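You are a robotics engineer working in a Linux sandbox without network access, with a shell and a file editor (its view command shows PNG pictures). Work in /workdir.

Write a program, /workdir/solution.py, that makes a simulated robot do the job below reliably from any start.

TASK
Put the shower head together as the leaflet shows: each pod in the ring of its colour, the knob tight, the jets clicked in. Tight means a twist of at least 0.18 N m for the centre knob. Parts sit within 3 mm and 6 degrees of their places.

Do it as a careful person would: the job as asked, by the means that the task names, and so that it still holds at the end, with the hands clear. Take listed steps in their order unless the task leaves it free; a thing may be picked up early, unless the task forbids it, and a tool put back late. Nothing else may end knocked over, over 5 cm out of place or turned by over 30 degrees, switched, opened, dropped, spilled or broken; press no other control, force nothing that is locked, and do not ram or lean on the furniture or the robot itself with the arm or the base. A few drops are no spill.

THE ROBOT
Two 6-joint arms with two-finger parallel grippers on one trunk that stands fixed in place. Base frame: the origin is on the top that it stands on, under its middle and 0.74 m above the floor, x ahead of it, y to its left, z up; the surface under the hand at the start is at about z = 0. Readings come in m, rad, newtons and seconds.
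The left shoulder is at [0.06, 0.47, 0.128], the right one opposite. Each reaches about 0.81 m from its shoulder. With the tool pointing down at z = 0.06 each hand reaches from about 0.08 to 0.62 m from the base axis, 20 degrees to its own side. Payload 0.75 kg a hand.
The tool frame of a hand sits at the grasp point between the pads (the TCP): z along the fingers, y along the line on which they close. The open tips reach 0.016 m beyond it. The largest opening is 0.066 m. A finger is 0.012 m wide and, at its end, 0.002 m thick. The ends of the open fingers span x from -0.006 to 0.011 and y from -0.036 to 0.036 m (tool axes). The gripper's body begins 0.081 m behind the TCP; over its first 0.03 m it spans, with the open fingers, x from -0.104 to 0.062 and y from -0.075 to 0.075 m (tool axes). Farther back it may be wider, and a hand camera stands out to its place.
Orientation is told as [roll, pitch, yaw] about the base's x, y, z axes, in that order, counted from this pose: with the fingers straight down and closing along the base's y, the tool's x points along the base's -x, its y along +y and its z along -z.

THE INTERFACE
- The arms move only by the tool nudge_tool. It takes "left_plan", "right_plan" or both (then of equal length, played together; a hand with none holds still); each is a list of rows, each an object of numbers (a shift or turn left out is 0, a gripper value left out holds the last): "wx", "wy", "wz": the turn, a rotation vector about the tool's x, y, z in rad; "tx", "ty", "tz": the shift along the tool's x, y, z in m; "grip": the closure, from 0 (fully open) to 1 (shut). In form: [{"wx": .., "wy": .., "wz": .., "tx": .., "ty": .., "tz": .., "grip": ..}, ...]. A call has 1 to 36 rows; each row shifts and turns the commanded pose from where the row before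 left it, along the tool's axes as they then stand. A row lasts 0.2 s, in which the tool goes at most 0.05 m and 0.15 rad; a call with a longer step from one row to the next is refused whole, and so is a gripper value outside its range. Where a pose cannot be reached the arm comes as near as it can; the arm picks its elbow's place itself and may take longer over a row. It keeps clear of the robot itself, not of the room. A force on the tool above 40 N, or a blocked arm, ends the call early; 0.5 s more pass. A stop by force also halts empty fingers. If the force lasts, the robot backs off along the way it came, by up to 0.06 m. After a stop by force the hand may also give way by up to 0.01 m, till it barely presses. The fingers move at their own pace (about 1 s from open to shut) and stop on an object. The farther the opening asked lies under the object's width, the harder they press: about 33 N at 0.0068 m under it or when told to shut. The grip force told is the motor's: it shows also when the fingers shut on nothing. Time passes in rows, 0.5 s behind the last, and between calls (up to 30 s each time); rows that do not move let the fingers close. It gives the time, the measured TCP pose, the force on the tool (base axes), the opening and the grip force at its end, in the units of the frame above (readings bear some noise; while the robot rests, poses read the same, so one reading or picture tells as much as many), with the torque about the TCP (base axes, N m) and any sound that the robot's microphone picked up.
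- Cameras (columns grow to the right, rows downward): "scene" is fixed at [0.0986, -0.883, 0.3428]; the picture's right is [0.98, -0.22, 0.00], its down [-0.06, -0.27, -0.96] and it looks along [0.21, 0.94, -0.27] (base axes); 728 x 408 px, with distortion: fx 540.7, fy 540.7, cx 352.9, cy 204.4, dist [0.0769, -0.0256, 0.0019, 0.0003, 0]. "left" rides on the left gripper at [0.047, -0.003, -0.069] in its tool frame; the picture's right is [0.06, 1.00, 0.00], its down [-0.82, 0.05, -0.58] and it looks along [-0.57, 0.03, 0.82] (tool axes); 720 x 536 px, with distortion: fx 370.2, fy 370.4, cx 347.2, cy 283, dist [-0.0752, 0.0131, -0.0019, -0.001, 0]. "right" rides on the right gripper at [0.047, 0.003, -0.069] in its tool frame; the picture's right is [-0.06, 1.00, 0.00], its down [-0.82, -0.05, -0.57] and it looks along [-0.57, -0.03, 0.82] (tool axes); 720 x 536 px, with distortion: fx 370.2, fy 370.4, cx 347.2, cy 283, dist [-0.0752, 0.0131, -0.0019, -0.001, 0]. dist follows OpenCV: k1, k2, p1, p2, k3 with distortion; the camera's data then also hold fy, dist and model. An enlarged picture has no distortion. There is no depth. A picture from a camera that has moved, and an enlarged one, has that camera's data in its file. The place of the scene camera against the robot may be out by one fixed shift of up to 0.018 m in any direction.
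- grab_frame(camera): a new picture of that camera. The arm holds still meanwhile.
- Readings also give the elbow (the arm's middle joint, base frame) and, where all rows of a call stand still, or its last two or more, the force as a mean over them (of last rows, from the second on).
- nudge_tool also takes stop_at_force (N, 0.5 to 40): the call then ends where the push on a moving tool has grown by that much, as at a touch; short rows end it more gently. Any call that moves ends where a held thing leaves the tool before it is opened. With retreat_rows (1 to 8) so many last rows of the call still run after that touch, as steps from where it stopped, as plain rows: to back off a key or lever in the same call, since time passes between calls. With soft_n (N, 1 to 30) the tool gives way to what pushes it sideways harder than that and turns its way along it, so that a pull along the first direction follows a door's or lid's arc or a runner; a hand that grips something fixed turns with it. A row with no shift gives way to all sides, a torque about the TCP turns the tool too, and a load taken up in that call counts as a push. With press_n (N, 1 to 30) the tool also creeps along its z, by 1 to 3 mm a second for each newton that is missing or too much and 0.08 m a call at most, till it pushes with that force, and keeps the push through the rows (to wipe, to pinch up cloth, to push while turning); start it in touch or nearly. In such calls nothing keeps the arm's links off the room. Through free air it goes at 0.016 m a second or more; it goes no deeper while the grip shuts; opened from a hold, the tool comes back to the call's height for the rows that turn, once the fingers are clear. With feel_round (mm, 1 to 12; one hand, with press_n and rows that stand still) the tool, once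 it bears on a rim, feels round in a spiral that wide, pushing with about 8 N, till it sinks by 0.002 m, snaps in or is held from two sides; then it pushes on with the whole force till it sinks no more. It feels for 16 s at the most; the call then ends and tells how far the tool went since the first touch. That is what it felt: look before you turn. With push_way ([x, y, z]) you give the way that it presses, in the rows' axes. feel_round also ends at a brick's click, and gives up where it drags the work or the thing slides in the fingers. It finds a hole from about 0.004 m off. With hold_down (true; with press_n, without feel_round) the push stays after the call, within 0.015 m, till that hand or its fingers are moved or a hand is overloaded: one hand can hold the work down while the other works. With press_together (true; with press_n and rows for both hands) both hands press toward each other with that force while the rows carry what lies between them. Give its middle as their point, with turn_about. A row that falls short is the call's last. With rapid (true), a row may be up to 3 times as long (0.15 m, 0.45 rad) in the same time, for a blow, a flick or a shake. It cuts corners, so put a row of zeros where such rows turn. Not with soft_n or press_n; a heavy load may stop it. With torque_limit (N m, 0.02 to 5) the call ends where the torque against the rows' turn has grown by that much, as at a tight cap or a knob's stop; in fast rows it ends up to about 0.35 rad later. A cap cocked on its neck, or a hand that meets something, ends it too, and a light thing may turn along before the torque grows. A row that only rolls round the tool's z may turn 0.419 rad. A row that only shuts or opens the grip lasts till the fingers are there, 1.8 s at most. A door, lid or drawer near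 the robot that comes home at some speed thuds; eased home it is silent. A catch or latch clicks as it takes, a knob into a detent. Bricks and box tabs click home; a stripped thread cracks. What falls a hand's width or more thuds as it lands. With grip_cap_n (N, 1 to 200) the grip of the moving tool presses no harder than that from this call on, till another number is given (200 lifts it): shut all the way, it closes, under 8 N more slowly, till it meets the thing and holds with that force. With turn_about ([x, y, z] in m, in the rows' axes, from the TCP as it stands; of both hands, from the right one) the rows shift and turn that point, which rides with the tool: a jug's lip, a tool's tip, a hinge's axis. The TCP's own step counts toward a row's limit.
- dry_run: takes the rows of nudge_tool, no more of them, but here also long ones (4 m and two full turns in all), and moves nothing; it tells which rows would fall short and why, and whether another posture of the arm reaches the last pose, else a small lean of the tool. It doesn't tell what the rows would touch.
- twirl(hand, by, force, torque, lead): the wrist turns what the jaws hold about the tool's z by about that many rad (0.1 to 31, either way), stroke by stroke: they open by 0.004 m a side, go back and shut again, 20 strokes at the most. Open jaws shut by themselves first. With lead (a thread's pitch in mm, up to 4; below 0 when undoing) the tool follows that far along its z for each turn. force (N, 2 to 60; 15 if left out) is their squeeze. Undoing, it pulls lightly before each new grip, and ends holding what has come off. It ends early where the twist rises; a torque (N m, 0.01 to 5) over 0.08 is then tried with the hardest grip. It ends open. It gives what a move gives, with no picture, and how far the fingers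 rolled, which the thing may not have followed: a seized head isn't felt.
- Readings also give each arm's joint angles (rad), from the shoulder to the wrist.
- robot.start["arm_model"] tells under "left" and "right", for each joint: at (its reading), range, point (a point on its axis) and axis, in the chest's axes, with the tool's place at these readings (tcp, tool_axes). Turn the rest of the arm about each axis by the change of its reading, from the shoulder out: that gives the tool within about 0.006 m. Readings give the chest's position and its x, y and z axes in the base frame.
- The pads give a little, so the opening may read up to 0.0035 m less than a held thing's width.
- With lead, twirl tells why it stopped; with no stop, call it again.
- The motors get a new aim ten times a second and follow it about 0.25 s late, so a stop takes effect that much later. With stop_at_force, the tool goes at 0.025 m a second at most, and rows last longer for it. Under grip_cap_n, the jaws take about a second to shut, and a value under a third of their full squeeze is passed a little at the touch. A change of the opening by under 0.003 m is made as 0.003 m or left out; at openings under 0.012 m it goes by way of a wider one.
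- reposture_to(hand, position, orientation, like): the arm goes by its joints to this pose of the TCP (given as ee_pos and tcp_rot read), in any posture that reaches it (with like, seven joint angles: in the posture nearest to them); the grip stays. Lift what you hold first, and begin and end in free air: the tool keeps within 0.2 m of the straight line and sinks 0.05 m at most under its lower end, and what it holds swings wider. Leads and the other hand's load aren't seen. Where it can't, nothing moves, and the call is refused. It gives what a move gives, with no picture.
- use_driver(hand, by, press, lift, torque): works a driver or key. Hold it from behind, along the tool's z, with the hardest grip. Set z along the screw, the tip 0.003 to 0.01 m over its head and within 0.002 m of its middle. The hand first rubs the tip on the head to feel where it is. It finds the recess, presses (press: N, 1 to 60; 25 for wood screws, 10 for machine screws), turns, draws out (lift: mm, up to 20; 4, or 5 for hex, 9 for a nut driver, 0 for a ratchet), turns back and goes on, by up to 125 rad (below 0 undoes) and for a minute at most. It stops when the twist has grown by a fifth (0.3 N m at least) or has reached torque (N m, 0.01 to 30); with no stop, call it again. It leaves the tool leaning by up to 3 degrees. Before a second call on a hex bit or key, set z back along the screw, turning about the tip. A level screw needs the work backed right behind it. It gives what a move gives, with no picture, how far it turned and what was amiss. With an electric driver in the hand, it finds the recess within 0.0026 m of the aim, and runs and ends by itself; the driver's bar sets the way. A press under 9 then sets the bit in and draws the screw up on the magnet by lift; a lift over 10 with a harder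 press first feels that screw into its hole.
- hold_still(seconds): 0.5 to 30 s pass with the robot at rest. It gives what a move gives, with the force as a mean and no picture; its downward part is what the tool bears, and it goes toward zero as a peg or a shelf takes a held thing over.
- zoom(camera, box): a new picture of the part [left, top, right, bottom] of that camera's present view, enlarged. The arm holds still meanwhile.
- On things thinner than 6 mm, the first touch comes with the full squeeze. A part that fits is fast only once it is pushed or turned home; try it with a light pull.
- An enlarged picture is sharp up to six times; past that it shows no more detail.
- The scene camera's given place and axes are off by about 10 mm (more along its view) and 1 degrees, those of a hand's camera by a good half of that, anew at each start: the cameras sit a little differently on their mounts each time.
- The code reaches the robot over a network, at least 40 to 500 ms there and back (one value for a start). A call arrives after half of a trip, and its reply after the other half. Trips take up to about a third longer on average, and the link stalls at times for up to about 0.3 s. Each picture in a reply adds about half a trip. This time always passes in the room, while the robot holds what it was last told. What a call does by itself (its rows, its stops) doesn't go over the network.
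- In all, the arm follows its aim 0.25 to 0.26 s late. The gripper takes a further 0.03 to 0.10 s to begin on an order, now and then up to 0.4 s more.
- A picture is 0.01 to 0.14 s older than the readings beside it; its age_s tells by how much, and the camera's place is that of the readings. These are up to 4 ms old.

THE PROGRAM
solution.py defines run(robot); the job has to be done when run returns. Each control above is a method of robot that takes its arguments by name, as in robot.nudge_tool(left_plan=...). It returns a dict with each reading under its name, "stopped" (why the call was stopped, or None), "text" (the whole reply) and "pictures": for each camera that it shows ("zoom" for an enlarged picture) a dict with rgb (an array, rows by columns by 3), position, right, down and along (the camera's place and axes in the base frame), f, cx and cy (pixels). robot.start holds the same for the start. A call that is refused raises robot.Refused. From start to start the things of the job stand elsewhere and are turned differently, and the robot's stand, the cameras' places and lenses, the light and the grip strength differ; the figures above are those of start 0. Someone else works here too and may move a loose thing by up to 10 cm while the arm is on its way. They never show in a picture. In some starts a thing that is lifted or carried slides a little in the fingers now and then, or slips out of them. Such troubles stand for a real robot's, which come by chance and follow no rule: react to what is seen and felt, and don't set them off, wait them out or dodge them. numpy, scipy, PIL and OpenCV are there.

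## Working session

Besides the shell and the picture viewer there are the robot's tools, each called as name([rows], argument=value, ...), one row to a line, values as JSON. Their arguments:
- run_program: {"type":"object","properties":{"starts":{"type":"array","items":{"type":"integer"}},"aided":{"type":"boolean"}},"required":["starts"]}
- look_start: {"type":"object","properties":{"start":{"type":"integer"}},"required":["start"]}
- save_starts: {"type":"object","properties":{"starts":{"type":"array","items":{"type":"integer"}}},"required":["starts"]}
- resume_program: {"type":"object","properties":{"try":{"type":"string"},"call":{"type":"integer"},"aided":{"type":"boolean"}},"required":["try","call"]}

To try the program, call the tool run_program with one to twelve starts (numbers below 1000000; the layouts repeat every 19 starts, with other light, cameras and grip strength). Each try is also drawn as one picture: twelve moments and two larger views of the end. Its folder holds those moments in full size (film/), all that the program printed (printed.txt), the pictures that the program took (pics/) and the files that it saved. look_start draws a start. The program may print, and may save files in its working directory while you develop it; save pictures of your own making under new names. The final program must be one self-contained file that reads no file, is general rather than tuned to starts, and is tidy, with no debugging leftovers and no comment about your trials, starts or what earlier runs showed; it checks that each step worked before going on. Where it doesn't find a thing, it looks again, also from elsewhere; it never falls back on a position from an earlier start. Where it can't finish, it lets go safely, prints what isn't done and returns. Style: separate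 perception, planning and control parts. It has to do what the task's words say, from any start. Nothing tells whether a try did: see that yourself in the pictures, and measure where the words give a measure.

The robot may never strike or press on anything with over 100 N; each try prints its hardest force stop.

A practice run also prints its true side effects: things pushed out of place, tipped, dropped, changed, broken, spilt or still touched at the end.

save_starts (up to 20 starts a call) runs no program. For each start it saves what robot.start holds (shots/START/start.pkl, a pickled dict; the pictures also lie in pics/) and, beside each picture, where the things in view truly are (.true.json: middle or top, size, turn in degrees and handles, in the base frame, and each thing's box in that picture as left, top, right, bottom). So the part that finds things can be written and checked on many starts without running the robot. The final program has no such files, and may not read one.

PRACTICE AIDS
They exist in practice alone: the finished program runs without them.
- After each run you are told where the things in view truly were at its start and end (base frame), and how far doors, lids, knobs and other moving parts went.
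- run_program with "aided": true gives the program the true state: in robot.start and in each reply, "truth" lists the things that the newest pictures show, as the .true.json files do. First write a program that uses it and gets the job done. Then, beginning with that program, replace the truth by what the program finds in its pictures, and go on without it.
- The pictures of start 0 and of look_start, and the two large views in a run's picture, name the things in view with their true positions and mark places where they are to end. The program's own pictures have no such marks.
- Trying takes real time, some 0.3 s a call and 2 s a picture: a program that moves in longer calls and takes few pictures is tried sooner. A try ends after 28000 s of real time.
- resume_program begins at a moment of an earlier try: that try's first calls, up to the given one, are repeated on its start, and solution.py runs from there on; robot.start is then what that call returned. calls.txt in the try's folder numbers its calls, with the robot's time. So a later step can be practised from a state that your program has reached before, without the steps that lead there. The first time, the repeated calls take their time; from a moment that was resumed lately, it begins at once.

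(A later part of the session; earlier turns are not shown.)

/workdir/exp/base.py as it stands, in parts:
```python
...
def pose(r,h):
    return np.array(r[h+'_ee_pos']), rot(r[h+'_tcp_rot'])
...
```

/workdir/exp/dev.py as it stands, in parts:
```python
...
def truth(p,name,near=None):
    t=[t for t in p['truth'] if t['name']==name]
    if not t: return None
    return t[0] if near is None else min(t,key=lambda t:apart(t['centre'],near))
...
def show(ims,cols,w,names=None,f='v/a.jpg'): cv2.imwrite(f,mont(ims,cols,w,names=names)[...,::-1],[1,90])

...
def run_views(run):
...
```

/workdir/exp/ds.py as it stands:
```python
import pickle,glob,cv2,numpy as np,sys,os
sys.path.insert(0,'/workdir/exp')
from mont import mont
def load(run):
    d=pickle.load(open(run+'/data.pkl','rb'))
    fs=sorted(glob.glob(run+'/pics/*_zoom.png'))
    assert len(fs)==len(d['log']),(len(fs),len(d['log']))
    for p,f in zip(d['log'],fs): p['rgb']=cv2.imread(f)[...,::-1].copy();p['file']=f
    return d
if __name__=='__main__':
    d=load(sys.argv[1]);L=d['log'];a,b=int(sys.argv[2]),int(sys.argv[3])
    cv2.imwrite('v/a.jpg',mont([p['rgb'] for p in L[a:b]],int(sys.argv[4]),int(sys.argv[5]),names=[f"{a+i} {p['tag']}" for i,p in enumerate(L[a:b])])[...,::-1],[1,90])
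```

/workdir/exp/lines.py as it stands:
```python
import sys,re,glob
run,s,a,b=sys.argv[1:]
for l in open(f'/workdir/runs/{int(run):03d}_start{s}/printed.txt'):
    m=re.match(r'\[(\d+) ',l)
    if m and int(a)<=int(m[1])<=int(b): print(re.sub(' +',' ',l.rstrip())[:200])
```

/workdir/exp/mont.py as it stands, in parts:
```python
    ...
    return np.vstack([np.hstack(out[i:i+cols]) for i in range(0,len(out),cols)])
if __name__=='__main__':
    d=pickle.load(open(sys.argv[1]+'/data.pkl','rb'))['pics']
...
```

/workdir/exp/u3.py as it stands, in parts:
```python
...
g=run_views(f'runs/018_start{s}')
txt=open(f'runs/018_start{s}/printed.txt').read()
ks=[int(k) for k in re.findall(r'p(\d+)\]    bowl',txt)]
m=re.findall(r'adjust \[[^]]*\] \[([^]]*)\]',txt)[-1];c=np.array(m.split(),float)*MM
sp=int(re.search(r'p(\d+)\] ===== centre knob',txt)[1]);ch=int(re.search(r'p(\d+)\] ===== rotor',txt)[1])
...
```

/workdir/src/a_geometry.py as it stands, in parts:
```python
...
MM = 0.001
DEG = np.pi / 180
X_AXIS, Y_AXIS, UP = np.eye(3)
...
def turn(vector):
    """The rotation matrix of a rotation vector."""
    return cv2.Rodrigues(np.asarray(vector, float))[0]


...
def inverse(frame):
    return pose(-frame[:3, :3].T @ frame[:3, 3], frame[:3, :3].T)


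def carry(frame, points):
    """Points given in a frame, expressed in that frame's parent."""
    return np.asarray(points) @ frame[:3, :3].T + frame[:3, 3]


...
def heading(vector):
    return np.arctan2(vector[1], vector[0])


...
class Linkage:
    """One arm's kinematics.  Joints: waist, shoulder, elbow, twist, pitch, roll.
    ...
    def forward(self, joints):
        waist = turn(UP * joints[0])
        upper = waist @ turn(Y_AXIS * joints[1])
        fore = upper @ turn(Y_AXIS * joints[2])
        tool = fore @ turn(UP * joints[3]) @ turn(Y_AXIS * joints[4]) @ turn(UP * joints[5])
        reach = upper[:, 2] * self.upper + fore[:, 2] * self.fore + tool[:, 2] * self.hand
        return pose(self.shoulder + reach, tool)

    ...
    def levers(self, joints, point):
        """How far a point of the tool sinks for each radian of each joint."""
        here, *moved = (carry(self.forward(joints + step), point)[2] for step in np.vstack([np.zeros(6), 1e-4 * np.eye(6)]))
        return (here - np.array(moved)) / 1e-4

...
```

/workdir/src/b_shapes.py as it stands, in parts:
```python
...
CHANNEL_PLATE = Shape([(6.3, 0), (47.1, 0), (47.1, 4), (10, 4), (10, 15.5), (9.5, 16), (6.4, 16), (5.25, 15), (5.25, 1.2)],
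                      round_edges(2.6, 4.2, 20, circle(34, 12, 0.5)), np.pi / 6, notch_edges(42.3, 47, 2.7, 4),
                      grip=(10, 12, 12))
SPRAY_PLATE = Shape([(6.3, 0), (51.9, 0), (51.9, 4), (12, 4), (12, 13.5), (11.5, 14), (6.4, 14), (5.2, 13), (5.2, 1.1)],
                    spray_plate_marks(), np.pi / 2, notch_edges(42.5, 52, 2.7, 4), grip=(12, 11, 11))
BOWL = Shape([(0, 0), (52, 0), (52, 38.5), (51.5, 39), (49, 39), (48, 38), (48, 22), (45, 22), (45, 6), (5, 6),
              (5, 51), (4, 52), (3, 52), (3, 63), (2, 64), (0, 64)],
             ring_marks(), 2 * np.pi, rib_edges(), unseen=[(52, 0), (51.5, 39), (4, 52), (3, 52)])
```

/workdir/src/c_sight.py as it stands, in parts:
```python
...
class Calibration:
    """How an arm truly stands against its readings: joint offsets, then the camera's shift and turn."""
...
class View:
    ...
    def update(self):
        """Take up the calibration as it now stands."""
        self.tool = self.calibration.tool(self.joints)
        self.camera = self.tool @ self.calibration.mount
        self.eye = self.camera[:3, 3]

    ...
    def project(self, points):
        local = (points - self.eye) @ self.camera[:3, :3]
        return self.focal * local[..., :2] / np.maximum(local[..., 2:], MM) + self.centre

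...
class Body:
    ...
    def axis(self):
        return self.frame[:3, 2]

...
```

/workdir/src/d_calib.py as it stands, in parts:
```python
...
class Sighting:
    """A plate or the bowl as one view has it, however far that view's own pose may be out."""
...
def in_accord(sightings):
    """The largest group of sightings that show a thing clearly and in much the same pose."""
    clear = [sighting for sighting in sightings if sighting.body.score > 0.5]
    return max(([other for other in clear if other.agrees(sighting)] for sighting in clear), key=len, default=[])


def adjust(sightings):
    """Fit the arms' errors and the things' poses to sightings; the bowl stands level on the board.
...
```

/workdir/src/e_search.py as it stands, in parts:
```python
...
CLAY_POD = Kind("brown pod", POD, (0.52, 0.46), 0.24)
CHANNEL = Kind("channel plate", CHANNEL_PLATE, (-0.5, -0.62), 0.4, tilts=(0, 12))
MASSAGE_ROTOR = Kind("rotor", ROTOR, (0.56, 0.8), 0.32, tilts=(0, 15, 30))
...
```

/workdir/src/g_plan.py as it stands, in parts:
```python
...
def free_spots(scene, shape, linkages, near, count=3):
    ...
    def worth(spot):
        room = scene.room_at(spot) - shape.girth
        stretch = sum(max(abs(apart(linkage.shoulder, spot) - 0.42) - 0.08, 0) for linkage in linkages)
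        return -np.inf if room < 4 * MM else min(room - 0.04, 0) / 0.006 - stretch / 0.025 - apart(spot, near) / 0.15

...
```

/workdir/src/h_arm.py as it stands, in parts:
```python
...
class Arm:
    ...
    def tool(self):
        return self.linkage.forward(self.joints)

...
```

```bash
cd /workdir && head -4 runs/018_start13/printed.txt | cut -c1-200; cat > exp/u4.py <<'E'
exec(open('/workdir/exp/dev.py').read())
import sys
s=int(sys.argv[1])
g=run_views(f'runs/018_start{s}')
S=[]
for k in range(19,33):
    v=g(k,True);v.calibration.errors=v.p['errors'].copy();v.update()
    names=[t['name'] for t in v.p['truth']]
    if k<27:
        t=truth(v.p,'spray plate');shape=SPRAY_PLATE;near=np.array(t['centre'])
    else:
        t=[t for t in v.p['truth'] if 'body' in t['name'] or 'shower' in t['name']][0];shape=BOWL;near=np.array([.427,-.116,.044])
    S.append(Sighting(shape,v,near,0.04));b=S[-1].body
    print(k,t['centre'],'%.2f'%b.score,b.middle/MM,b.axis[:2]/DEG,heading(b.frame[:3,0])/DEG,v.joints)
pickle.dump([(s.body.frame,s.body.score) for s in S],open('/tmp/s13.pkl','wb'))
S=in_accord(S[:8])+in_accord(S[8:])
U=np.r_[[DEG] * 6, [MM] * 3, [DEG] * 3]
for out in [None]+list(range(len(S))):
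    T=[x for i,x in enumerate(S) if i!=out]
    th,m=adjust(T);print(out,m/MM,T[0].view.calibration.errors/U)
show([x.view.rgb for x in S],5,380)
E
python exp/u4.py 13
```

```text
[57 p26] sight right [0.87 0.84 0.84 0.86 0.8  0.85 0.87 0.9 ] 7
[70 p32] sight right [0.66 0.7  0.73 0.74 0.69 0.69] 6
[70 p32] adjust [0.29 0.18 0.2  0.23 0.13 0.17 0.19 0.48 0.22 0.36 0.22 0.45 0.35] [ 427.61 -116.11   10.  ] 0.32778016780055835 1.0754783535043275 
   [ 0.    0.43 -0.18  1.39 -4.4   1.45 -2.79  3.37  0.01 -0.09 -0.02  0.07]
19 [0.44, -0.273, 0.019] 0.87 [ 443.29 -283.61   14.63] [2.74 4.59] 115.3871548768123 [ 0.57  0.2   1.83 -0.24  0.89 -2.35]
20 [0.44, -0.273, 0.019] 0.84 [ 429.26 -280.91   16.34] [3.43 1.63] 117.44119288398332 [ 0.13  0.34  1.47  0.3   1.36 -1.67]
21 [0.44, -0.273, 0.019] 0.84 [ 442.45 -292.81   22.75] [3.02 4.3 ] 114.77369003696559 [ 0.65  0.41  1.34 -0.3   1.47 -1.3 ]
22 [0.44, -0.273, 0.019] 0.86 [ 430.24 -291.9    16.62] [3.48 3.16] 116.12811126813983 [ 0.42  0.32  1.42 -0.    1.4  -0.  ]
23 [0.44, -0.273, 0.019] 0.80 [ 422.56 -279.8    19.22] [3.22 1.76] -152.69530316161433 [0.2  0.4  1.36 0.29 1.47 1.3 ]
24 [0.44, -0.273, 0.019] 0.85 [ 435.75 -294.68   17.64] [2.35 4.49] 114.87425066910478 [ 0.7   0.22  1.59 -0.3   1.25  1.41]
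25 [0.44, -0.273, 0.019] 0.87 [ 429.23 -272.19   12.13] [3.28 2.68] 117.270251390767 [0.29 0.18 1.84 0.23 0.88 2.36]
26 [0.44, -0.273, 0.019] 0.90 [ 434.52 -285.26   25.28] [3.21 3.42] 115.22150681168061 [ 0.59  0.67  0.96 -0.17  1.76  2.51]
27 [0.354, -0.12, 0.044] 0.66 [ 427.61 -116.95   40.53] [0.08 0.29] -0.3230687496808539 [ 0.73  1.02  0.41  0.07  1.96 -2.68]
28 [0.354, -0.12, 0.044] 0.70 [ 428.21 -115.66   40.63] [0.48 0.17] -0.11585393762815761 [ 0.59  0.37  1.42  0.27  1.12 -0.86]
29 [0.354, -0.12, 0.044] 0.73 [ 428.43 -116.08   40.47] [0.19 0.18] -0.11800701253544732 [ 0.75  0.77  0.84 -0.02  1.6  -0.06]
30 [0.354, -0.12, 0.044] 0.74 [ 428.53 -115.84   40.62] [ 0.07 -0.06] -0.09003429013794315 [ 0.98  0.42  1.35 -0.39  1.23  1.07]
31 [0.354, -0.12, 0.044] 0.69 [ 429.22 -116.26   40.82] [-0.23  0.21] 0.2890768595265926 [ 0.94  1.08  0.36 -0.34  2.02  2.15]
32 [0.354, -0.12, 0.044] 0.69 [ 428.11 -116.35   40.23] [0.14 0.16] 0.028269763820328392 [ 0.77  0.73  0.91 -0.02  1.57  2.58]
None [0.29 0.18 0.2  0.23 0.13 0.17 0.19 0.48 0.22 0.36 0.22 0.45 0.35] [ 0.    0.43 -0.18  1.39 -4.4   1.45 -2.79  3.37  0.01 -0.09 -0.02  0.07]
0 [0.17 0.18 0.21 0.13 0.15 0.18 0.47 0.22 0.39 0.2  0.4  0.36] [ 0.    0.1  -0.22  1.39 -4.3   1.36 -2.66  3.31  0.2  -0.1  -0.04  0.07]
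1 [0.27 0.2  0.19 0.13 0.17 0.19 0.47 0.25 0.36 0.21 0.45 0.35] [-0.    0.67 -0.2   1.42 -4.4   1.4  -2.78  3.37 -0.12 -0.09 -0.02  0.07]
2 [0.27 0.19 0.17 0.14 0.18 0.15 0.5  0.23 0.36 0.23 0.45 0.33] [ 0.    0.21 -0.2   1.4  -4.35  1.43 -2.59  3.38  0.01 -0.09 -0.09  0.07]
3 [0.28 0.17 0.16 0.17 0.2  0.16 0.49 0.22 0.35 0.2  0.44 0.35] [ 0.    0.56 -0.22  1.38 -4.38  1.47 -2.91  3.52 -0.09 -0.04  0.03  0.07]
4 [0.28 0.18 0.2  0.24 0.17 0.17 0.48 0.23 0.36 0.22 0.45 0.35] [ 0.    0.43 -0.18  1.4  -4.4   1.49 -2.78  3.38 -0.01 -0.09 -0.02  0.07]
5 [0.24 0.19 0.21 0.25 0.14 0.19 0.46 0.21 0.37 0.2  0.45 0.36] [ 0.    0.56 -0.18  1.38 -4.41  1.36 -2.82  3.39 -0.12 -0.08 -0.01  0.06]
6 [0.28 0.19 0.16 0.2  0.14 0.18 0.45 0.22 0.37 0.22 0.46 0.33] [-0.    0.88 -0.21  1.41 -4.41  1.25 -3.01  3.25 -0.44 -0.13  0.05  0.06]
7 [0.27 0.17 0.26 0.26 0.14 0.12 0.12 0.23 0.23 0.18 0.26 0.3 ] [-0.    0.8  -0.47  1.36 -4.21  1.75 -3.3   4.19 -0.69  0.11  0.12  0.08]
8 [0.29 0.21 0.21 0.22 0.14 0.15 0.17 0.47 0.37 0.19 0.41 0.36] [ 0.    0.62 -0.22  1.43 -4.43  1.29 -2.77  3.39  0.18 -0.08 -0.02  0.06]
9 [0.33 0.2  0.21 0.2  0.13 0.21 0.21 0.37 0.28 0.18 0.38 0.31] [-0.    0.44 -0.26  1.42 -4.28  1.38 -3.14  2.52 -0.62 -0.32  0.07  0.07]
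10 [0.28 0.19 0.21 0.21 0.15 0.16 0.19 0.46 0.19 0.33 0.47 0.38] [ 0.    0.25 -0.14  1.42 -4.42  1.37 -2.93  3.37  0.   -0.09  0.03  0.06]
11 [0.16 0.19 0.15 0.18 0.18 0.16 0.27 0.3  0.19 0.25 0.2  0.25] [ 0.   -0.6   0.51  1.33 -4.88  2.1  -2.1   4.05  2.23  0.06 -0.2   0.11]
12 [0.3  0.18 0.18 0.23 0.14 0.19 0.17 0.44 0.24 0.35 0.26 0.41] [ 0.    0.42 -0.11  1.4  -4.48  1.44 -2.62  3.17  0.4  -0.14 -0.06  0.07]
```

View /workdir/v/a.jpg

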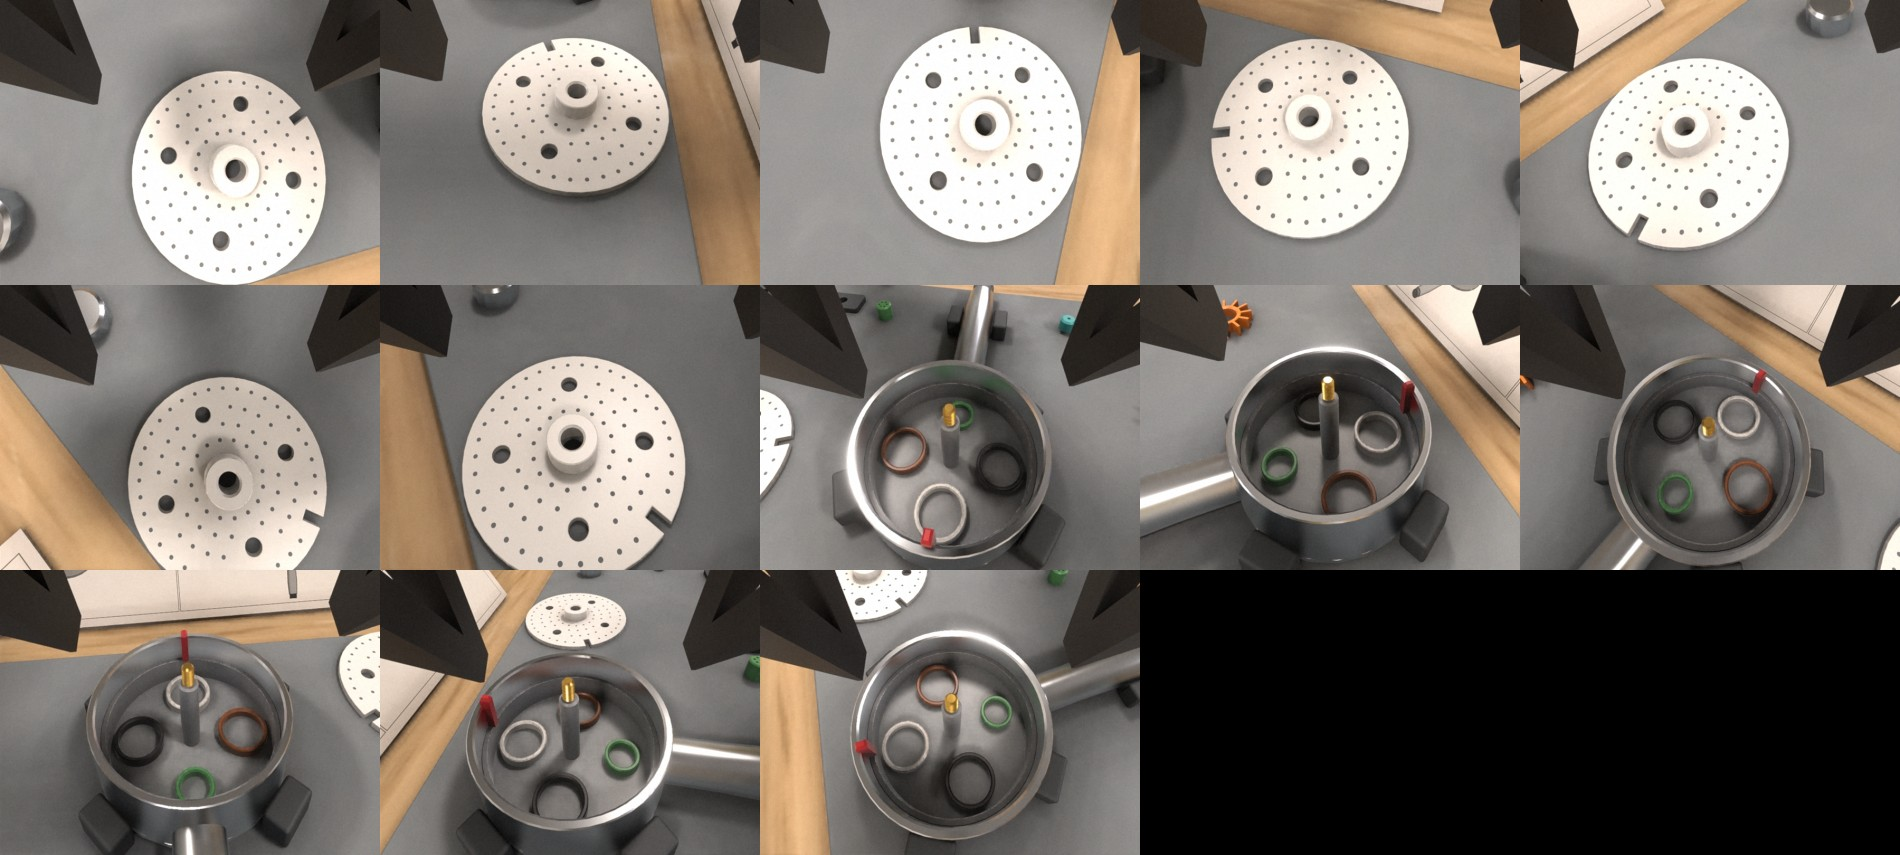

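```bash
cd /workdir && cat > exp/u5.py <<'E'
"""collect calibration sightings (matches only) of run 018"""
exec(open('/workdir/exp/dev.py').read())
import sys
for s in map(int,sys.argv[1:]):
    g=run_views(f'runs/018_start{s}');txt=open(f'runs/018_start{s}/printed.txt').read()
    c=np.array(re.findall(r'adjust \[[^]]*\] \[([^]]*)\]',txt)[-1].split(),float)*MM+UP*.032
    out=[]
    for a,b in((19,27),(27,33),(33,41),(41,45)):
        S=[]
        for k in range(a,b):
            v=g(k)
            if a in(27,41): shape,near=BOWL,c
            else:
                ts=[(np.linalg.norm(v.project(np.array(t['centre']))-(360,270)),t) for t in v.p['truth'] if t['name'] in('spray plate','channel plate')]
                t=min(ts,key=lambda x:x[0])[1];shape=SPRAY_PLATE if t['name'][0]=='s' else CHANNEL_PLATE;near=np.array(t['centre'])
            S.append(Sighting(shape,v,near,0.04))
        for x in in_accord(S):
            m=x.matches;v=x.view
            out.append(dict(side=v.p['side'],shape=[BOWL,SPRAY_PLATE,CHANNEL_PLATE].index(x.shape),frame=x.body.frame,joints=v.joints,focal=v.focal,centre=v.centre,mount=v.p['mount'],points=m.points,pixels=m.pixels,normals=m.normals,worth=m.worth,link=vars(v.calibration.linkage)))
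    pickle.dump(out,open(f'exp/sight{s}.pkl','wb'));print(s,len(out),flush=True)
E
(python exp/u5.py 2 8 12 13 & python exp/u5.py 15 16 17 18; wait)
```

```text
15 26
2 26
16 26
8 26
17 26
12 26
18 26
13 24
```

```bash
cd /workdir && cat > exp/u6.py <<'E'
exec(open('/workdir/exp/dev.py').read())
import sys
def fwd(L,q,dl=(0,0,0),tw=None):
    l=Linkage.__new__(Linkage);vars(l).update(L);l.upper+=dl[0];l.fore+=dl[1];l.hand+=dl[2];return l
EX={'none':0,'focal':1,'len':3,'scale':6,'sag_pitch':1,'sag_twist':1,'sag_sh':1,'sag_el':1,'play_pitch':1,'play_tw':1,'centre':2,'sag_roll':1,'sagall':5,'sc0':1,'sc1':1,'sc2':1,'sc3':1,'sc4':1,'sc5':1}
def solve(S,ex):
    shapes=sorted({x['shape'] for x in S});F={x['shape']:x['frame'] for x in S};n=EX[ex]
    for x in S:
        l=fwd(x['link'],0);x['lev']=l.levers(x['joints'],np.array([-0.02,0,-0.12]))
    def res(v,split=False):
        e=v[:12];p=v[12:12+n];ch=v[12+n:].reshape(-1,6);out=[]
        for x in S:
            q=x['joints']+e[:6];f=x['focal'];c=x['centre'];dl=(0,0,0)
            if ex=='focal': f=f*(1+p[0])
            if ex=='len': dl=p
            if ex=='scale': q=q+p*x['joints']
            if ex[:2]=='sc' and len(ex)==3: j=int(ex[2]);q[j]+=p[0]*x['joints'][j]
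            for nm,j in(('sag_pitch',4),('sag_twist',3),('sag_sh',1),('sag_el',2),('sag_roll',5)):
                if ex==nm: q[j]+=p[0]*x['lev'][j]
            if ex=='sagall': q[1:]+=p*x['lev'][1:]
            if ex=='play_pitch': q[4]+=p[0]*np.tanh(x['lev'][4]/0.01)
            if ex=='play_tw': q[3]+=p[0]*np.tanh(x['lev'][3]/0.01)
            if ex=='centre': c=c+p*f
            cam=fwd(x['link'],q,dl).forward(q)@pose(x['mount'][:3,3]+e[6:9],turn(e[9:])@x['mount'][:3,:3])
            k=ch[shapes.index(x['shape'])];fr=pose(F[x['shape']][:3,3]+k[:3],turn(k[3:])@F[x['shape']][:3,:3])
            loc=carry(inverse(cam)@fr,x['points']);px=f*loc[:,:2]/loc[:,2:]+c
            out.append(((px-x['pixels'])*x['normals']).sum(1)*np.sqrt(x['worth']/x['worth'].sum())*loc[:,2].mean()/f/MM)
        if split: return np.array([np.linalg.norm(o) for o in out])
        return np.concatenate(out+[0.01*e/Calibration.SPREAD,p*0.01])
    r=least_squares(res,np.zeros(12+n+6*len(shapes)),x_scale=0.01,max_nfev=20)
    return np.sqrt((res(r.x,True)**2).mean()),r.x[12:12+n],r.x[:12]
if __name__=='__main__':
  side=sys.argv[1]
  for ex in sys.argv[2:]:
    R=[solve([x for x in pickle.load(open(f'exp/sight{s}.pkl','rb')) if x['side']==side],ex) for s in(2,8,12,13,15,16,17,18)]
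    print(ex.ljust(10),' '.join('%.3f'%r[0] for r in R),'|',' '.join(str((r[1]*1000).round(1)) for r in R),flush=True)
E
(python exp/u6.py right none focal len scale sag_pitch sag_twist sag_sh sag_el play_pitch play_tw centre sag_roll sagall > /tmp/a & python exp/u6.py right sc0 sc1 sc2 sc3 sc4 sc5 > /tmp/b; wait); cat /tmp/a /tmp/b | sed 's/  */ /g'
```

```text
none 0.212 0.142 0.134 0.266 0.157 0.153 0.132 0.158 | [] [] [] [] [] [] [] []
focal 0.211 0.142 0.134 0.263 0.157 0.153 0.131 0.158 | [2.5] [0.2] [-0.1] [5.9] [0.3] [-0.] [2.2] [-0.7]
len 0.201 0.140 0.134 0.265 0.157 0.153 0.130 0.141 | [-0.9 0.9 -3.6] [-0.7 -0.2 4.4] [ 0.1 -0.2 6.3] [0.5 0.6 0.5] [-0.6 -0.7 5.3] [-0.2 -0.4 -1.2] [-1.1 -0.7 12.2] [-0.9 0.7 -1.1]
scale 0.180 0.138 0.131 0.242 0.155 0.144 0.126 0.126 | [-3. 1. 5.7 -4.9 2. -0.3] [-3.7 -2.1 0.8 -1. 1. 0. ] [-0.5 1.7 1.7 -1.3 0.1 0.1] [ 5.8 10.9 10.1 -0.6 4.3 1.4] [ 0.7 2.1 0.9 -3.3 0.6 -0.1] [ 2.2 1.7 0.9 1.5 -2.2 0.1] [-4.3 -4.1 -4.5 -2.7 -0.8 -0.2] [0.1 1.5 4.7 0.2 3.1 0. ]
sag_pitch 0.198 0.137 0.131 0.266 0.157 0.152 0.130 0.154 | [-35.6] [-17.9] [-12.9] [0.6] [-3.9] [-8.6] [9.2] [-17.2]
sag_twist 0.199 0.138 0.129 0.266 0.157 0.149 0.129 0.156 | [40.3] [18.7] [18.2] [-1.2] [5.1] [19.8] [-15.2] [16.]
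sag_sh 0.189 0.140 0.134 0.265 0.157 0.152 0.131 0.137 | [-26.4] [-7.4] [-0.4] [-4.8] [-0.] [5.4] [3.] [-18.6]
sag_el 0.209 0.141 0.128 0.263 0.157 0.143 0.127 0.158 | [-10.6] [-5.5] [-11.8] [-10.8] [-3.4] [-16.1] [18.4] [2.4]
play_pitch 0.198 0.142 0.133 0.265 0.157 0.153 0.132 0.157 | [-1.1] [-0.] [-0.2] [-0.1] [-0.] [-0.1] [-0.] [-0.2]
play_tw 0.207 0.139 0.132 0.264 0.155 0.151 0.131 0.157 | [0.6] [0.4] [0.3] [-0.4] [-0.3] [0.3] [0.2] [-0.3]
centre 0.211 0.142 0.134 0.265 0.157 0.152 0.131 0.156 | [ 0.3 -2.9] [-0.6 0.2] [ 0.2 -2.4] [-1.8 -3.2] [-0.1 0.7] [-2.1 -0.4] [-1.2 0.1] [-0.9 -3.6]
sag_roll 0.212 0.141 0.134 0.263 0.157 0.151 0.131 0.156 | [164.7] [3497.7] [384.] [-4012.3] [481.8] [3050.7] [-1816.5] [-4005.6]
sagall 0.184 0.135 0.127 0.252 0.157 0.138 0.126 0.135 | [-23.2 4.5 57.5 24.8 215.8] [ -5.8 15.8 32.4 -0.8 2744.7] [ -0.9 -5.6 48.1 34.6 660.1] [ -9.3 -33.3 -116.3 -50.3 -3438. ] [ 3.8 -7.4 -23.3 -17.9 858.7] [ 2.3 -18.4 37.2 41.9 2478.4] [ -0.7 16.4 -20.3 -14.9 -1869.4] [ -16.4 7.4 7.1 -6.5 -1694.6]
sc0 0.204 0.140 0.133 0.263 0.157 0.149 0.131 0.153 | [4.9] [2.3] [-1.3] [-3.1] [-0.1] [-3.] [-0.4] [3.1]
sc1 0.197 0.139 0.133 0.266 0.157 0.148 0.131 0.135 | [-3.7] [-1.7] [1.] [0.2] [0.2] [2.4] [-0.3] [-3.2]
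sc2 0.191 0.141 0.134 0.260 0.157 0.152 0.131 0.135 | [5.3] [1.1] [0.8] [2.1] [0.2] [1.] [-1.7] [3.4]
sc3 0.195 0.141 0.134 0.264 0.156 0.151 0.130 0.152 | [-7.7] [-2.2] [-0.] [2.9] [-2.6] [3.2] [-1.7] [-4.6]
sc4 0.203 0.140 0.133 0.264 0.157 0.145 0.131 0.151 | [3.] [1.] [-0.8] [-1.4] [0.1] [-2.5] [0.8] [2.]
sc5 0.211 0.142 0.134 0.261 0.157 0.153 0.131 0.158 | [-0.5] [-0.] [0.] [1.1] [-0.2] [0.1] [-0.2] [0.2]
```

```bash
cd /workdir && cat > exp/u7.py <<'E'
exec(open('/workdir/exp/dev.py').read())
import sys
def chain(L,q,extra):
    T=pose(L['shoulder']);
    for j,(ax,ln) in enumerate(zip((UP,Y_AXIS,Y_AXIS,UP,Y_AXIS,UP),(0,L['upper'],L['fore'],0,0,L['hand']))):
        T=T@pose(axes=turn(ax*q[j]))@pose(extra[j,:3],turn(extra[j,3:]))@pose(UP*ln)
    return T
def solve(S,idx,play=()):
    shapes=sorted({x['shape'] for x in S});F={x['shape']:x['frame'] for x in S};n=len(idx)+len(play)
    for a,b in zip(S,S[1:]): b['dir']=np.sign(b['joints']-a['joints'])
    S[0]['dir']=np.zeros(6)
    def res(v,split=False):
        e=v[:12];p=v[12:12+n];ch=v[12+n:].reshape(-1,6);out=[];ex=np.zeros(36);ex[list(idx)]=p[:len(idx)]
        for x in S:
            q=x['joints']+e[:6];f=x['focal'];c=x['centre']
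            for j,pp in zip(play,p[len(idx):]): q[j]+=pp*x['dir'][j]
            cam=chain(x['link'],q,ex.reshape(6,6))@pose(x['mount'][:3,3]+e[6:9],turn(e[9:])@x['mount'][:3,:3])
            k=ch[shapes.index(x['shape'])];fr=pose(F[x['shape']][:3,3]+k[:3],turn(k[3:])@F[x['shape']][:3,:3])
            loc=carry(inverse(cam)@fr,x['points']);px=f*loc[:,:2]/loc[:,2:]+c
            out.append(((px-x['pixels'])*x['normals']).sum(1)*np.sqrt(x['worth']/x['worth'].sum())*loc[:,2].mean()/f/MM)
        if split: return np.array([np.linalg.norm(o) for o in out])
        return np.concatenate(out+[0.01*e/Calibration.SPREAD,p*0.1])
    r=least_squares(res,np.zeros(12+n+6*len(shapes)),x_scale=0.01,max_nfev=20)
    return np.sqrt((res(r.x,True)**2).mean()),r.x[12:12+n],r.x[:12]
D={s:[x for x in pickle.load(open(f'exp/sight{s}.pkl','rb')) if x['side']=='right'] for s in(2,13,18,8)}
for i in range(int(sys.argv[1]),42,2):
    R=[solve(S,[i]) if i<36 else solve(S,[],[i-36]) for S in D.values()]
    print(i//6,'xyzabc'[i%6],' '.join('%.3f'%r[0] for r in R),'|',' '.join(str((r[1]*1000).round(1)) for r in R),flush=True)
E
(python exp/u7.py 0 > /tmp/a & python exp/u7.py 1 > /tmp/b; wait); cat /tmp/a /tmp/b | sort | sed 's/  */ /g'
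```

```text
0 a 0.211 0.259 0.158 0.141 | [-1.2] [-3.6] [0.3] [1.1]
0 b 0.212 0.266 0.158 0.142 | [-3.8] [7.5] [-3.4] [-3.1]
0 c 0.212 0.266 0.158 0.142 | [0.1] [0.5] [0.2] [4.7]
0 x 0.212 0.264 0.156 0.142 | [0.6] [-1.6] [1.2] [0.2]
0 y 0.204 0.244 0.155 0.136 | [1.] [1.8] [0.5] [-0.7]
0 z 0.212 0.266 0.158 0.142 | [-0.2] [0.1] [0.] [1.2]
1 a 0.209 0.258 0.156 0.140 | [0.5] [-0.9] [0.3] [0.3]
1 b 0.212 0.266 0.158 0.142 | [-3.8] [7.5] [-3.4] [-3.1]
1 c 0.210 0.256 0.158 0.141 | [0.8] [-2.3] [-0.1] [0.5]
1 x 0.212 0.266 0.158 0.142 | [0.] [0.2] [-0.] [-0.1]
1 y 0.204 0.244 0.155 0.136 | [1.] [1.8] [0.5] [-0.7]
1 z 0.201 0.266 0.141 0.140 | [-1.7] [-0.1] [-1.5] [-0.5]
2 a 0.209 0.255 0.157 0.141 | [-0.5] [1.3] [-0.2] [-0.3]
2 b 0.212 0.266 0.158 0.142 | [5.2] [-3.] [6.] [5.4]
2 c 0.212 0.266 0.158 0.142 | [13.6] [21.7] [-29.3] [-4.3]
2 x 0.206 0.259 0.150 0.139 | [-1.3] [1.7] [-1.2] [-0.7]
2 y 0.204 0.244 0.155 0.136 | [1.] [1.8] [0.5] [-0.7]
2 z 0.201 0.265 0.141 0.140 | [1.7] [0.2] [1.4] [0.4]
3 a 0.209 0.262 0.157 0.141 | [-0.6] [0.7] [-0.3] [-0.2]
3 b 0.212 0.266 0.158 0.142 | [36.4] [-68.4] [8.5] [-5.]
3 c 0.212 0.266 0.158 0.142 | [13.6] [21.7] [-29.3] [-4.3]
3 x 0.202 0.264 0.150 0.141 | [-0.9] [0.4] [-0.7] [-0.3]
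3 y 0.208 0.264 0.158 0.139 | [0.6] [0.4] [0.1] [-0.4]
3 z 0.201 0.265 0.141 0.140 | [1.7] [0.2] [1.4] [0.4]
4 a 0.207 0.266 0.157 0.142 | [-2.9] [-0.] [-0.8] [0.5]
4 b 0.212 0.266 0.158 0.142 | [36.3] [-68.4] [8.5] [-5.]
4 c 0.212 0.266 0.158 0.142 | [-36.4] [24.2] [-3.1] [36.4]
4 x 0.206 0.261 0.154 0.142 | [1.5] [1.4] [1.] [-0.1]
4 y 0.208 0.264 0.158 0.139 | [0.6] [0.4] [0.1] [-0.4]
4 z 0.212 0.266 0.158 0.142 | [-2.7] [-0.] [-0.3] [5.2]
5 a 0.212 0.266 0.158 0.142 | [3.3] [-2.5] [-6.1] [4.]
5 b 0.212 0.266 0.158 0.142 | [-2.1] [-0.9] [-1.] [-2.8]
5 c 0.212 0.266 0.158 0.142 | [-36.5] [24.2] [-3.1] [36.4]
5 x 0.212 0.266 0.158 0.142 | [8.2] [-2.8] [-1.3] [-4.7]
5 y 0.212 0.266 0.158 0.142 | [2.5] [3.4] [4.5] [-3.2]
5 z 0.212 0.266 0.158 0.142 | [-2.7] [-0.] [-0.3] [5.2]
6 a 0.210 0.264 0.156 0.141 | [0.3] [-0.2] [0.3] [-0.1]
6 b 0.206 0.258 0.158 0.141 | [0.4] [0.5] [0.] [0.1]
6 c 0.208 0.253 0.158 0.142 | [-3.7] [7.9] [-0.3] [-0.5]
6 x 0.209 0.261 0.158 0.140 | [-0.2] [0.2] [-0.] [0.1]
6 y 0.204 0.258 0.136 0.142 | [-0.5] [0.5] [-0.7] [0.]
6 z 0.212 0.254 0.150 0.140 | [-0.] [-0.5] [0.3] [-0.1]
```

```bash
cd /workdir && python exp/lines.py 18 8 215 340 | grep -v line_up; echo -------; python exp/lines.py 18 18 718 800 | grep -v line_up
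```

```text
[215 p70] bowl 0.70 [-0.11 0.06 0.03] -0.30 heading -0.49
[215 p70] seat check black pod score 0.75 col 0.66 [417.51 -42.3 24.45] tilt 1.1 | truth off [ 1.51 -2.3 -1.55] tilt 0
[215 p70] off seat [0.22 0.16 0.28] 0.74
[215 p70] ===== brown pod t=1866 clock=699.7
[220 p72] inspect left brown pod score 0.90 col 0.75 [278.28 153.23 19.07] tilt 0.4 | truth off [ 3.28 -1.77 -0.93] tilt 0 bear -0.4
[220 p72] errand right SEAT merit -13.8 open 36 psi 20 slant 20 t=1879
[223 p73] hover 0.56 [-0.6 0.6 0. ]
[227 p73] closed in [-1.03 -1.63 -4.33]
[228 p73] gap 20.6 22.0 29.2 [-1.53 -1.03 -4.23]
[232 p74] in hand 0.91 [ 4.64 0. 11.78] -> [ 5.09 0.05 11.58] axis [ 19. -0. -54.05] -> [ 18.89 0.03 -54.09]
[236 p75] in hand 0.92 [ 5.09 0.05 11.58] -> [ 5.11 0.04 11.54] axis [ 18.89 0.03 -54.09] -> [ 18.89 0.18 -54.09]
[237 p75] sunk [0.75 0.51 5.2 ] [0.4, 1.9, 10.1]
[238 p75] sunk [0.8 0.59 5.08] [-1.1, 2.2, 20.0]
[239 p75] pushed [0.81 0.58 5.27] [0.3, -0.4, 8.7]
[240 p75] rocked [0.61 0.27 5.19] [1.6, 1.2, 6.9]
[241 p75] rocked [-0.14 -1.24 5.1 ] [0.7, 1.3, 7.5]
[242 p75] rocked [ 0.05 -2.11 5.1 ] [1.5, 1.8, 16.0]
[244 p76] in hand 0.91 [ 5.11 0.04 11.54] -> [ 5.1 0.02 11.55] axis [ 18.89 0.18 -54.09] -> [ 18.91 0.39 -54.08]
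[246 p77] in hand 0.91 [ 5.1 0.02 11.55] -> [ 5.1 0.06 11.56] axis [ 18.91 0.39 -54.08] -> [ 18.9 0.14 -54.09]
[251 p78] in hand 0.92 [ 5.1 0.06 11.56] -> [ 5.12 0.04 11.52] axis [ 18.9 0.14 -54.09] -> [ 18.89 0.27 -54.09]
[252 p78] sunk [ 0.47 -0.16 5.07] [0.6, 1.2, 12.7]
[253 p78] sunk [ 0.61 -0.15 4.97] [-4.1, -1.6, 17.5]
[254 p78] pushed [ 0.6 -0.16 4.97] [0.0, -0.2, 11.1]
[255 p78] rocked [ 0.75 -0.55 4.74] [-2.0, -2.1, 6.0]
[256 p78] rocked [ 0.74 -0.84 4.68] [1.0, 3.3, 15.7]
[257 p78] rocked [ 0.11 -1.91 5.17] [0.0, 2.5, 14.9]
[259 p79] in hand 0.89 [ 5.12 0.04 11.52] -> [ 5.27 0.07 11.45] axis [ 18.89 0.27 -54.09] -> [ 17.98 0.12 -54.4 ]
[261 p80] in hand 0.90 [ 5.27 0.07 11.45] -> [ 5.29 -0.04 11.41] axis [ 17.98 0.12 -54.4 ] -> [ 18.03 0.91 -54.38]
[268 p81] in hand 0.92 [ 5.29 -0.04 11.41] -> [ 5.15 -0.02 11.47] axis [ 18.03 0.91 -54.38] -> [ 18.8 0.81 -54.12]
[269 p81] sunk [0.42 0.09 5.14] [0.6, 1.6, 9.3]
[270 p81] sunk [0.54 0.24 4.93] [-1.4, 1.2, 19.9]
[271 p81] pushed [0.57 0.22 4.94] [-0.9, 0.8, 16.7]
[272 p81] rocked [ 0.34 -0.43 5.04] [0.7, 2.3, 10.2]
[273 p81] rocked [ 0.78 -1.11 5.48] [-0.3, -1.5, 7.6]
[274 p81] rocked [ 1.43 -1.47 5.32] [1.5, 1.7, 16.1]
[276 p82] in hand 0.91 [ 5.15 -0.02 11.47] -> [ 5.12 0.03 11.48] axis [ 18.8 0.81 -54.12] -> [ 18.83 0.5 -54.11]
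[276 p82] SETBACK it would not go down
[289 p84] inspect left brown pod score 0.88 col 0.76 [279.99 156.56 19.41] tilt 0.4 | truth off [ 2.99 -1.44 -0.59] tilt 0 bear -0.1
[289 p84] errand left to [170. 15. 7.61] tilt 0 merit -1.2 open 36 psi 0 slant 0 t=2313
[291 p85] hover 0.62 [0.2 0.2 0. ]
[296 p85] closed in [ 0.03 -0.28 1.1 ]
[297 p85] gap 20.5 22.0 29.0 [ 0.56 -0.61 0.9 ]
[300 p86] in hand 0.89 [ 3.86 0. 17.4 ] -> [ 3.28 0.28 18.36] axis [ -0.24 0. -57.3 ] -> [ -0.29 -0.1 -57.29]
[304 p87] in hand 0.89 [ 3.28 0.28 18.36] -> [ 3.31 0.28 18.32] axis [ -0.29 -0.1 -57.29] -> [ -0.35 -0.11 -57.29]
[305 p87] sunk [ 0.66 -1. -0.87] [0.9, -0.9, 1.2]
[306 p87] pushed [ 0.66 -0.9 -0.97] [0.9, -1.0, 4.8]
[314 p89] inspect right brown pod score 0.90 col 0.80 [169.61 14.07 8.63] tilt 0.4 | truth off [1.61 0.07 0.63] tilt 0 bear 1.0
[314 p89] errand right SEAT merit -1.4 open 36 psi 10 slant 10 t=2391
[316 p90] hover 0.60 [0. 0. 0.]
[320 p90] closed in [0.98 1.64 1.54]
[321 p90] gap 20.5 22.0 28.9 [0.98 1.66 0.53]
[324 p91] in hand 0.88 [ 3.96 0. 16.74] -> [ 3.87 0.07 17.59] axis [ 9.53 -0. -56.5 ] -> [ 9.6 -0.24 -56.49]
[329 p92] in hand 0.90 [ 3.87 0.07 17.59] -> [ 3.91 0.07 17.55] axis [ 9.6 -0.24 -56.49] -> [ 9.51 -0.2 -56.5 ]
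[330 p92] sunk [-0.46 -0.31 2.65] [1.3, 0.4, 1.2]
[331 p92] pushed [-0.81 -1.22 -0.62] [1.4, 1.1, 9.5]
[338 p94] bowl 0.69 [-0.44 -0.83 0.2 ] -0.44 heading -0.93
[338 p94] seat check brown pod score 0.77 col 0.78 [ 415.79 -101.88 24.54] tilt 1.4 | truth off [ 0.79 -1.88 -1.46] tilt 0
[338 p94] off seat [-0.35 -0.84 0.34] 1.33
[338 p94] ===== channel plate t=2471 clock=1147.1
-------
[721 p221] bowl 0.92 [-0.25 -0.15 -0.17] 0.13 heading -0.13
[721 p221] seat check jet score 0.77 col 0.80 [391.56 -99.39 57.91] tilt 0.2 | truth off [-1.44 -3.39 -1.09] tilt 0
[721 p221] off seat [ 0.08 -0.03 0.57] 0.15
[721 p221] ===== jet t=3425 clock=1927.7
[725 p223] inspect right jet score 0.70 col 0.57 [ 264.69 -458.77 6.27] tilt 2.1 | truth off [-4.31 -1.77 -1.73] tilt 0 bear -0.9
[725 p223] errand right SEAT merit -7.3 open 27 psi 0 slant 2 t=3439
[727 p224] hover 0.65 [0. 0. 0.]
[733 p224] closed in [1.72 0.48 2.21]
[734 p224] >> ['stopped in row 1 (right hand): the force on the tool passed its limit at 54 N (the readings are from after the stop); the commanded pose is now the measured one']
[734 p224] SETBACK stopped in row 1 (right hand): the force on the tool passed its limit at 54 N (the readings are from after the stop); the commanded pose is now the measured one
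[742 p226] inspect right jet score 0.73 col 0.50 [ 264.48 -458.88 6.31] tilt 0.6 | truth off [-3.52 -1.88 -1.69] tilt 0 bear -0.7
[742 p226] errand right SEAT merit -6.0 open 27 psi 0 slant 1 t=3494
[744 p227] hover 0.63 [0. 0. 0.]
[750 p227] closed in [2.31 0.59 2.4 ]
[751 p227] gap 11.8 13.0 31.3 [7.55 0.48 2.51]
[752 p227] >> ['stopped in row 3 (right hand): the held thing left the tool; the commanded pose is now the measured one']
[752 p227] SETBACK stopped in row 3 (right hand): the held thing left the tool; the commanded pose is now the measured one
[762 p230] inspect right jet score 0.80 col 0.85 [ 274.27 -458.84 5.61] tilt 51.0 | truth off [-3.73 -2.84 -1.39] tilt 51 bear -0.7
[762 p230] errand right to [ 380.05 -330.02 18.05] tilt 0 merit -16.9 open 20 psi 30 slant 35 t=3565
[764 p231] hover 0.60 [0.2 0.2 0. ]
[768 p231] closed in [ 0.8 -0.39 0.89]
[769 p231] gap 11.8 13.0 31.3 [-0.26 0.47 2.35]
[772 p232] in hand 0.88 [ 2.01 0. 17.79] -> [ 0.85 -0.04 17.04] axis [ 28.58 0. -49.66] -> [ 28.07 -0.21 -49.95]
[776 p233] in hand 0.89 [ 0.85 -0.04 17.04] -> [ 0.88 -0.04 17.01] axis [ 28.07 -0.21 -49.95] -> [ 28.05 -0.2 -49.96]
[777 p233] sunk [ 0.77 0.3 -0.26] [1.2, -1.1, 7.2]
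[778 p233] pushed [ 0.78 0.27 -0.27] [1.9, -0.1, 8.1]
[785 p235] inspect right jet score 0.76 col 0.94 [ 380.91 -329.56 18.28] tilt 0.5 | truth off [-3.09 -3.56 -1.72] tilt 0 bear 0.2
[785 p235] errand right SEAT merit -0.7 open 27 psi 0 slant 1 t=3665
[787 p236] hover 0.66 [0. 0. 0.]
[791 p236] closed in [0.39 0.86 0.2 ]
[792 p236] gap 11.5 13.0 31.1 [ 0.37 0.75 -0.09]
[795 p237] in hand 0.87 [ 3.66 0. 15.42] -> [ 3.74 -0.04 15.66] axis [ -0.09 0. -57.3 ] -> [ -0.42 0.34 -57.29]
[799 p238] in hand 0.86 [ 3.74 -0.04 15.66] -> [ 3.75 -0.02 15.63] axis [ -0.42 0.34 -57.29] -> [ -0.44 0.11 -57.29]
[800 p238] sunk [0.32 0.47 1.73] [0.0, 0.4, 7.9]
```

```bash
cd /workdir && grep -h errand runs/017_start*/printed.txt runs/018_start*/printed.txt | grep SEAT | awk '{print int($7)}' | sort -n | uniq -c | tr '\n' ';'; echo; grep errand runs/017_start3/printed.txt | cut -c1-100; grep -E "^ *73[2-6]|^ *75[0-3]" runs/018_start18/calls.txt | cut -c1-300; cat > exp/u2.py <<'E'
exec(open('/workdir/exp/dev.py').read())
ims=[];names=[]
for s,ks in((18,(222,223,224,227,228,231)),):
    g=run_views(f'runs/018_start{s}')
    for k in ks:
        v=g(k);ims.append(v.rgb);names.append(f'{s} p{k} {v.p["side"]}');print(k,v.joints,v.tool[:3,1],v.tool[:3,3]*1000)
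show(ims,3,600,names)
E
python exp/u2.py
```

```text
      1 -13;      4 -7;      5 -6;      6 -5;      9 -4;      7 -3;     25 -2;     58 -1;     54 0;
[100 p46] errand right SEAT merit -4.1 open 28 psi 10 slant 10 t=283
[130 p53] errand left to [170.    15.     7.74] tilt 0 merit -1.9 open 36 psi 0 slant 0 t=404
[157 p59] errand right SEAT merit -2.2 open 36 psi 10 slant 10 t=490
[196 p68] errand left to [170.    15.     7.78] tilt 0 merit -1.6 open 36 psi 0 slant 0 t=667
[220 p73] errand right SEAT merit -2.0 open 36 psi 10 slant 10 t=738
[248 p80] errand right SEAT merit -6.6 open 36 psi 10 slant 10 t=842
[262 p83] errand right SEAT merit -6.5 open 36 psi 10 slant 10 t=876
[295 p91] errand left to [140.    75.     7.82] tilt 0 merit -4.9 open 34 psi 0 slant 0 t=1002
[321 p97] errand right SEAT merit -2.4 open 34 psi 10 slant 10 t=1078
[354 p104] errand left to [155.    15.     5.18] tilt 0 merit -3.4 open 60 psi 0 slant 0 t=1219
[379 p109] errand right SEAT merit -2.2 open 60 psi 10 slant 10 t=1304
[412 p117] errand right SEAT merit -2.2 open 38 psi 10 slant 10 t=1422
[444 p126] errand right SEAT merit -7.6 open 43 psi 0 slant 0 t=1540
[576 p136] errand right SEAT merit -5.8 open 27 psi 20 slant 20 t=1987
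[643 p151] errand right SEAT merit -3.3 open 27 psi 10 slant 10 t=2290
[683 p160] errand right SEAT merit -0.5 open 27 psi 0 slant 0 t=2478
[727 p170] errand right to [ 170.   -135.      6.33] tilt 0 merit -10.6 open 27 psi 40 slant 50 t=26
[752 p176] errand right SEAT merit -2.5 open 27 psi 10 slant 10 t=2744
732 1963.8 s nudge_tool
733 1964.7 s nudge_tool
734 1966.0 s nudge_tool
735 1967.4 s nudge_tool
736 1969.7 s nudge_tool
750 2004.7 s nudge_tool
751 2006.0 s nudge_tool
752 2007.3 s nudge_tool
753 2008.8 s nudge_tool
222 [ 0.39 -0.27  2.27 -0.24  1.14  1.78] [0.95 0.3  0.02] [ 254.44 -441.26  100.64]
223 [ 0.26  0.2   1.91 -0.1   1.44  2.88] [ 0.54 -0.84 -0.  ] [ 294.62 -432.58   89.93]
224 [-0.01 -0.11  2.32  0.08  0.91  1.59] [ 1.   -0.05  0.  ] [ 267.43 -462.9    51.84]
227 [ 0.02 -0.11  2.32  0.05  0.9   1.59] [1. 0. 0.] [ 266.43 -462.59   50.3 ]
228 [ 0.11 -0.24  2.21 -0.02  1.15  1.67] [1.   0.04 0.01] [ 264.94 -455.44  108.54]
231 [-0.21  0.34  1.99  0.29  1.36  2.18] [ 0.45 -0.7  -0.55] [ 281.22 -464.83   42.5 ]
```

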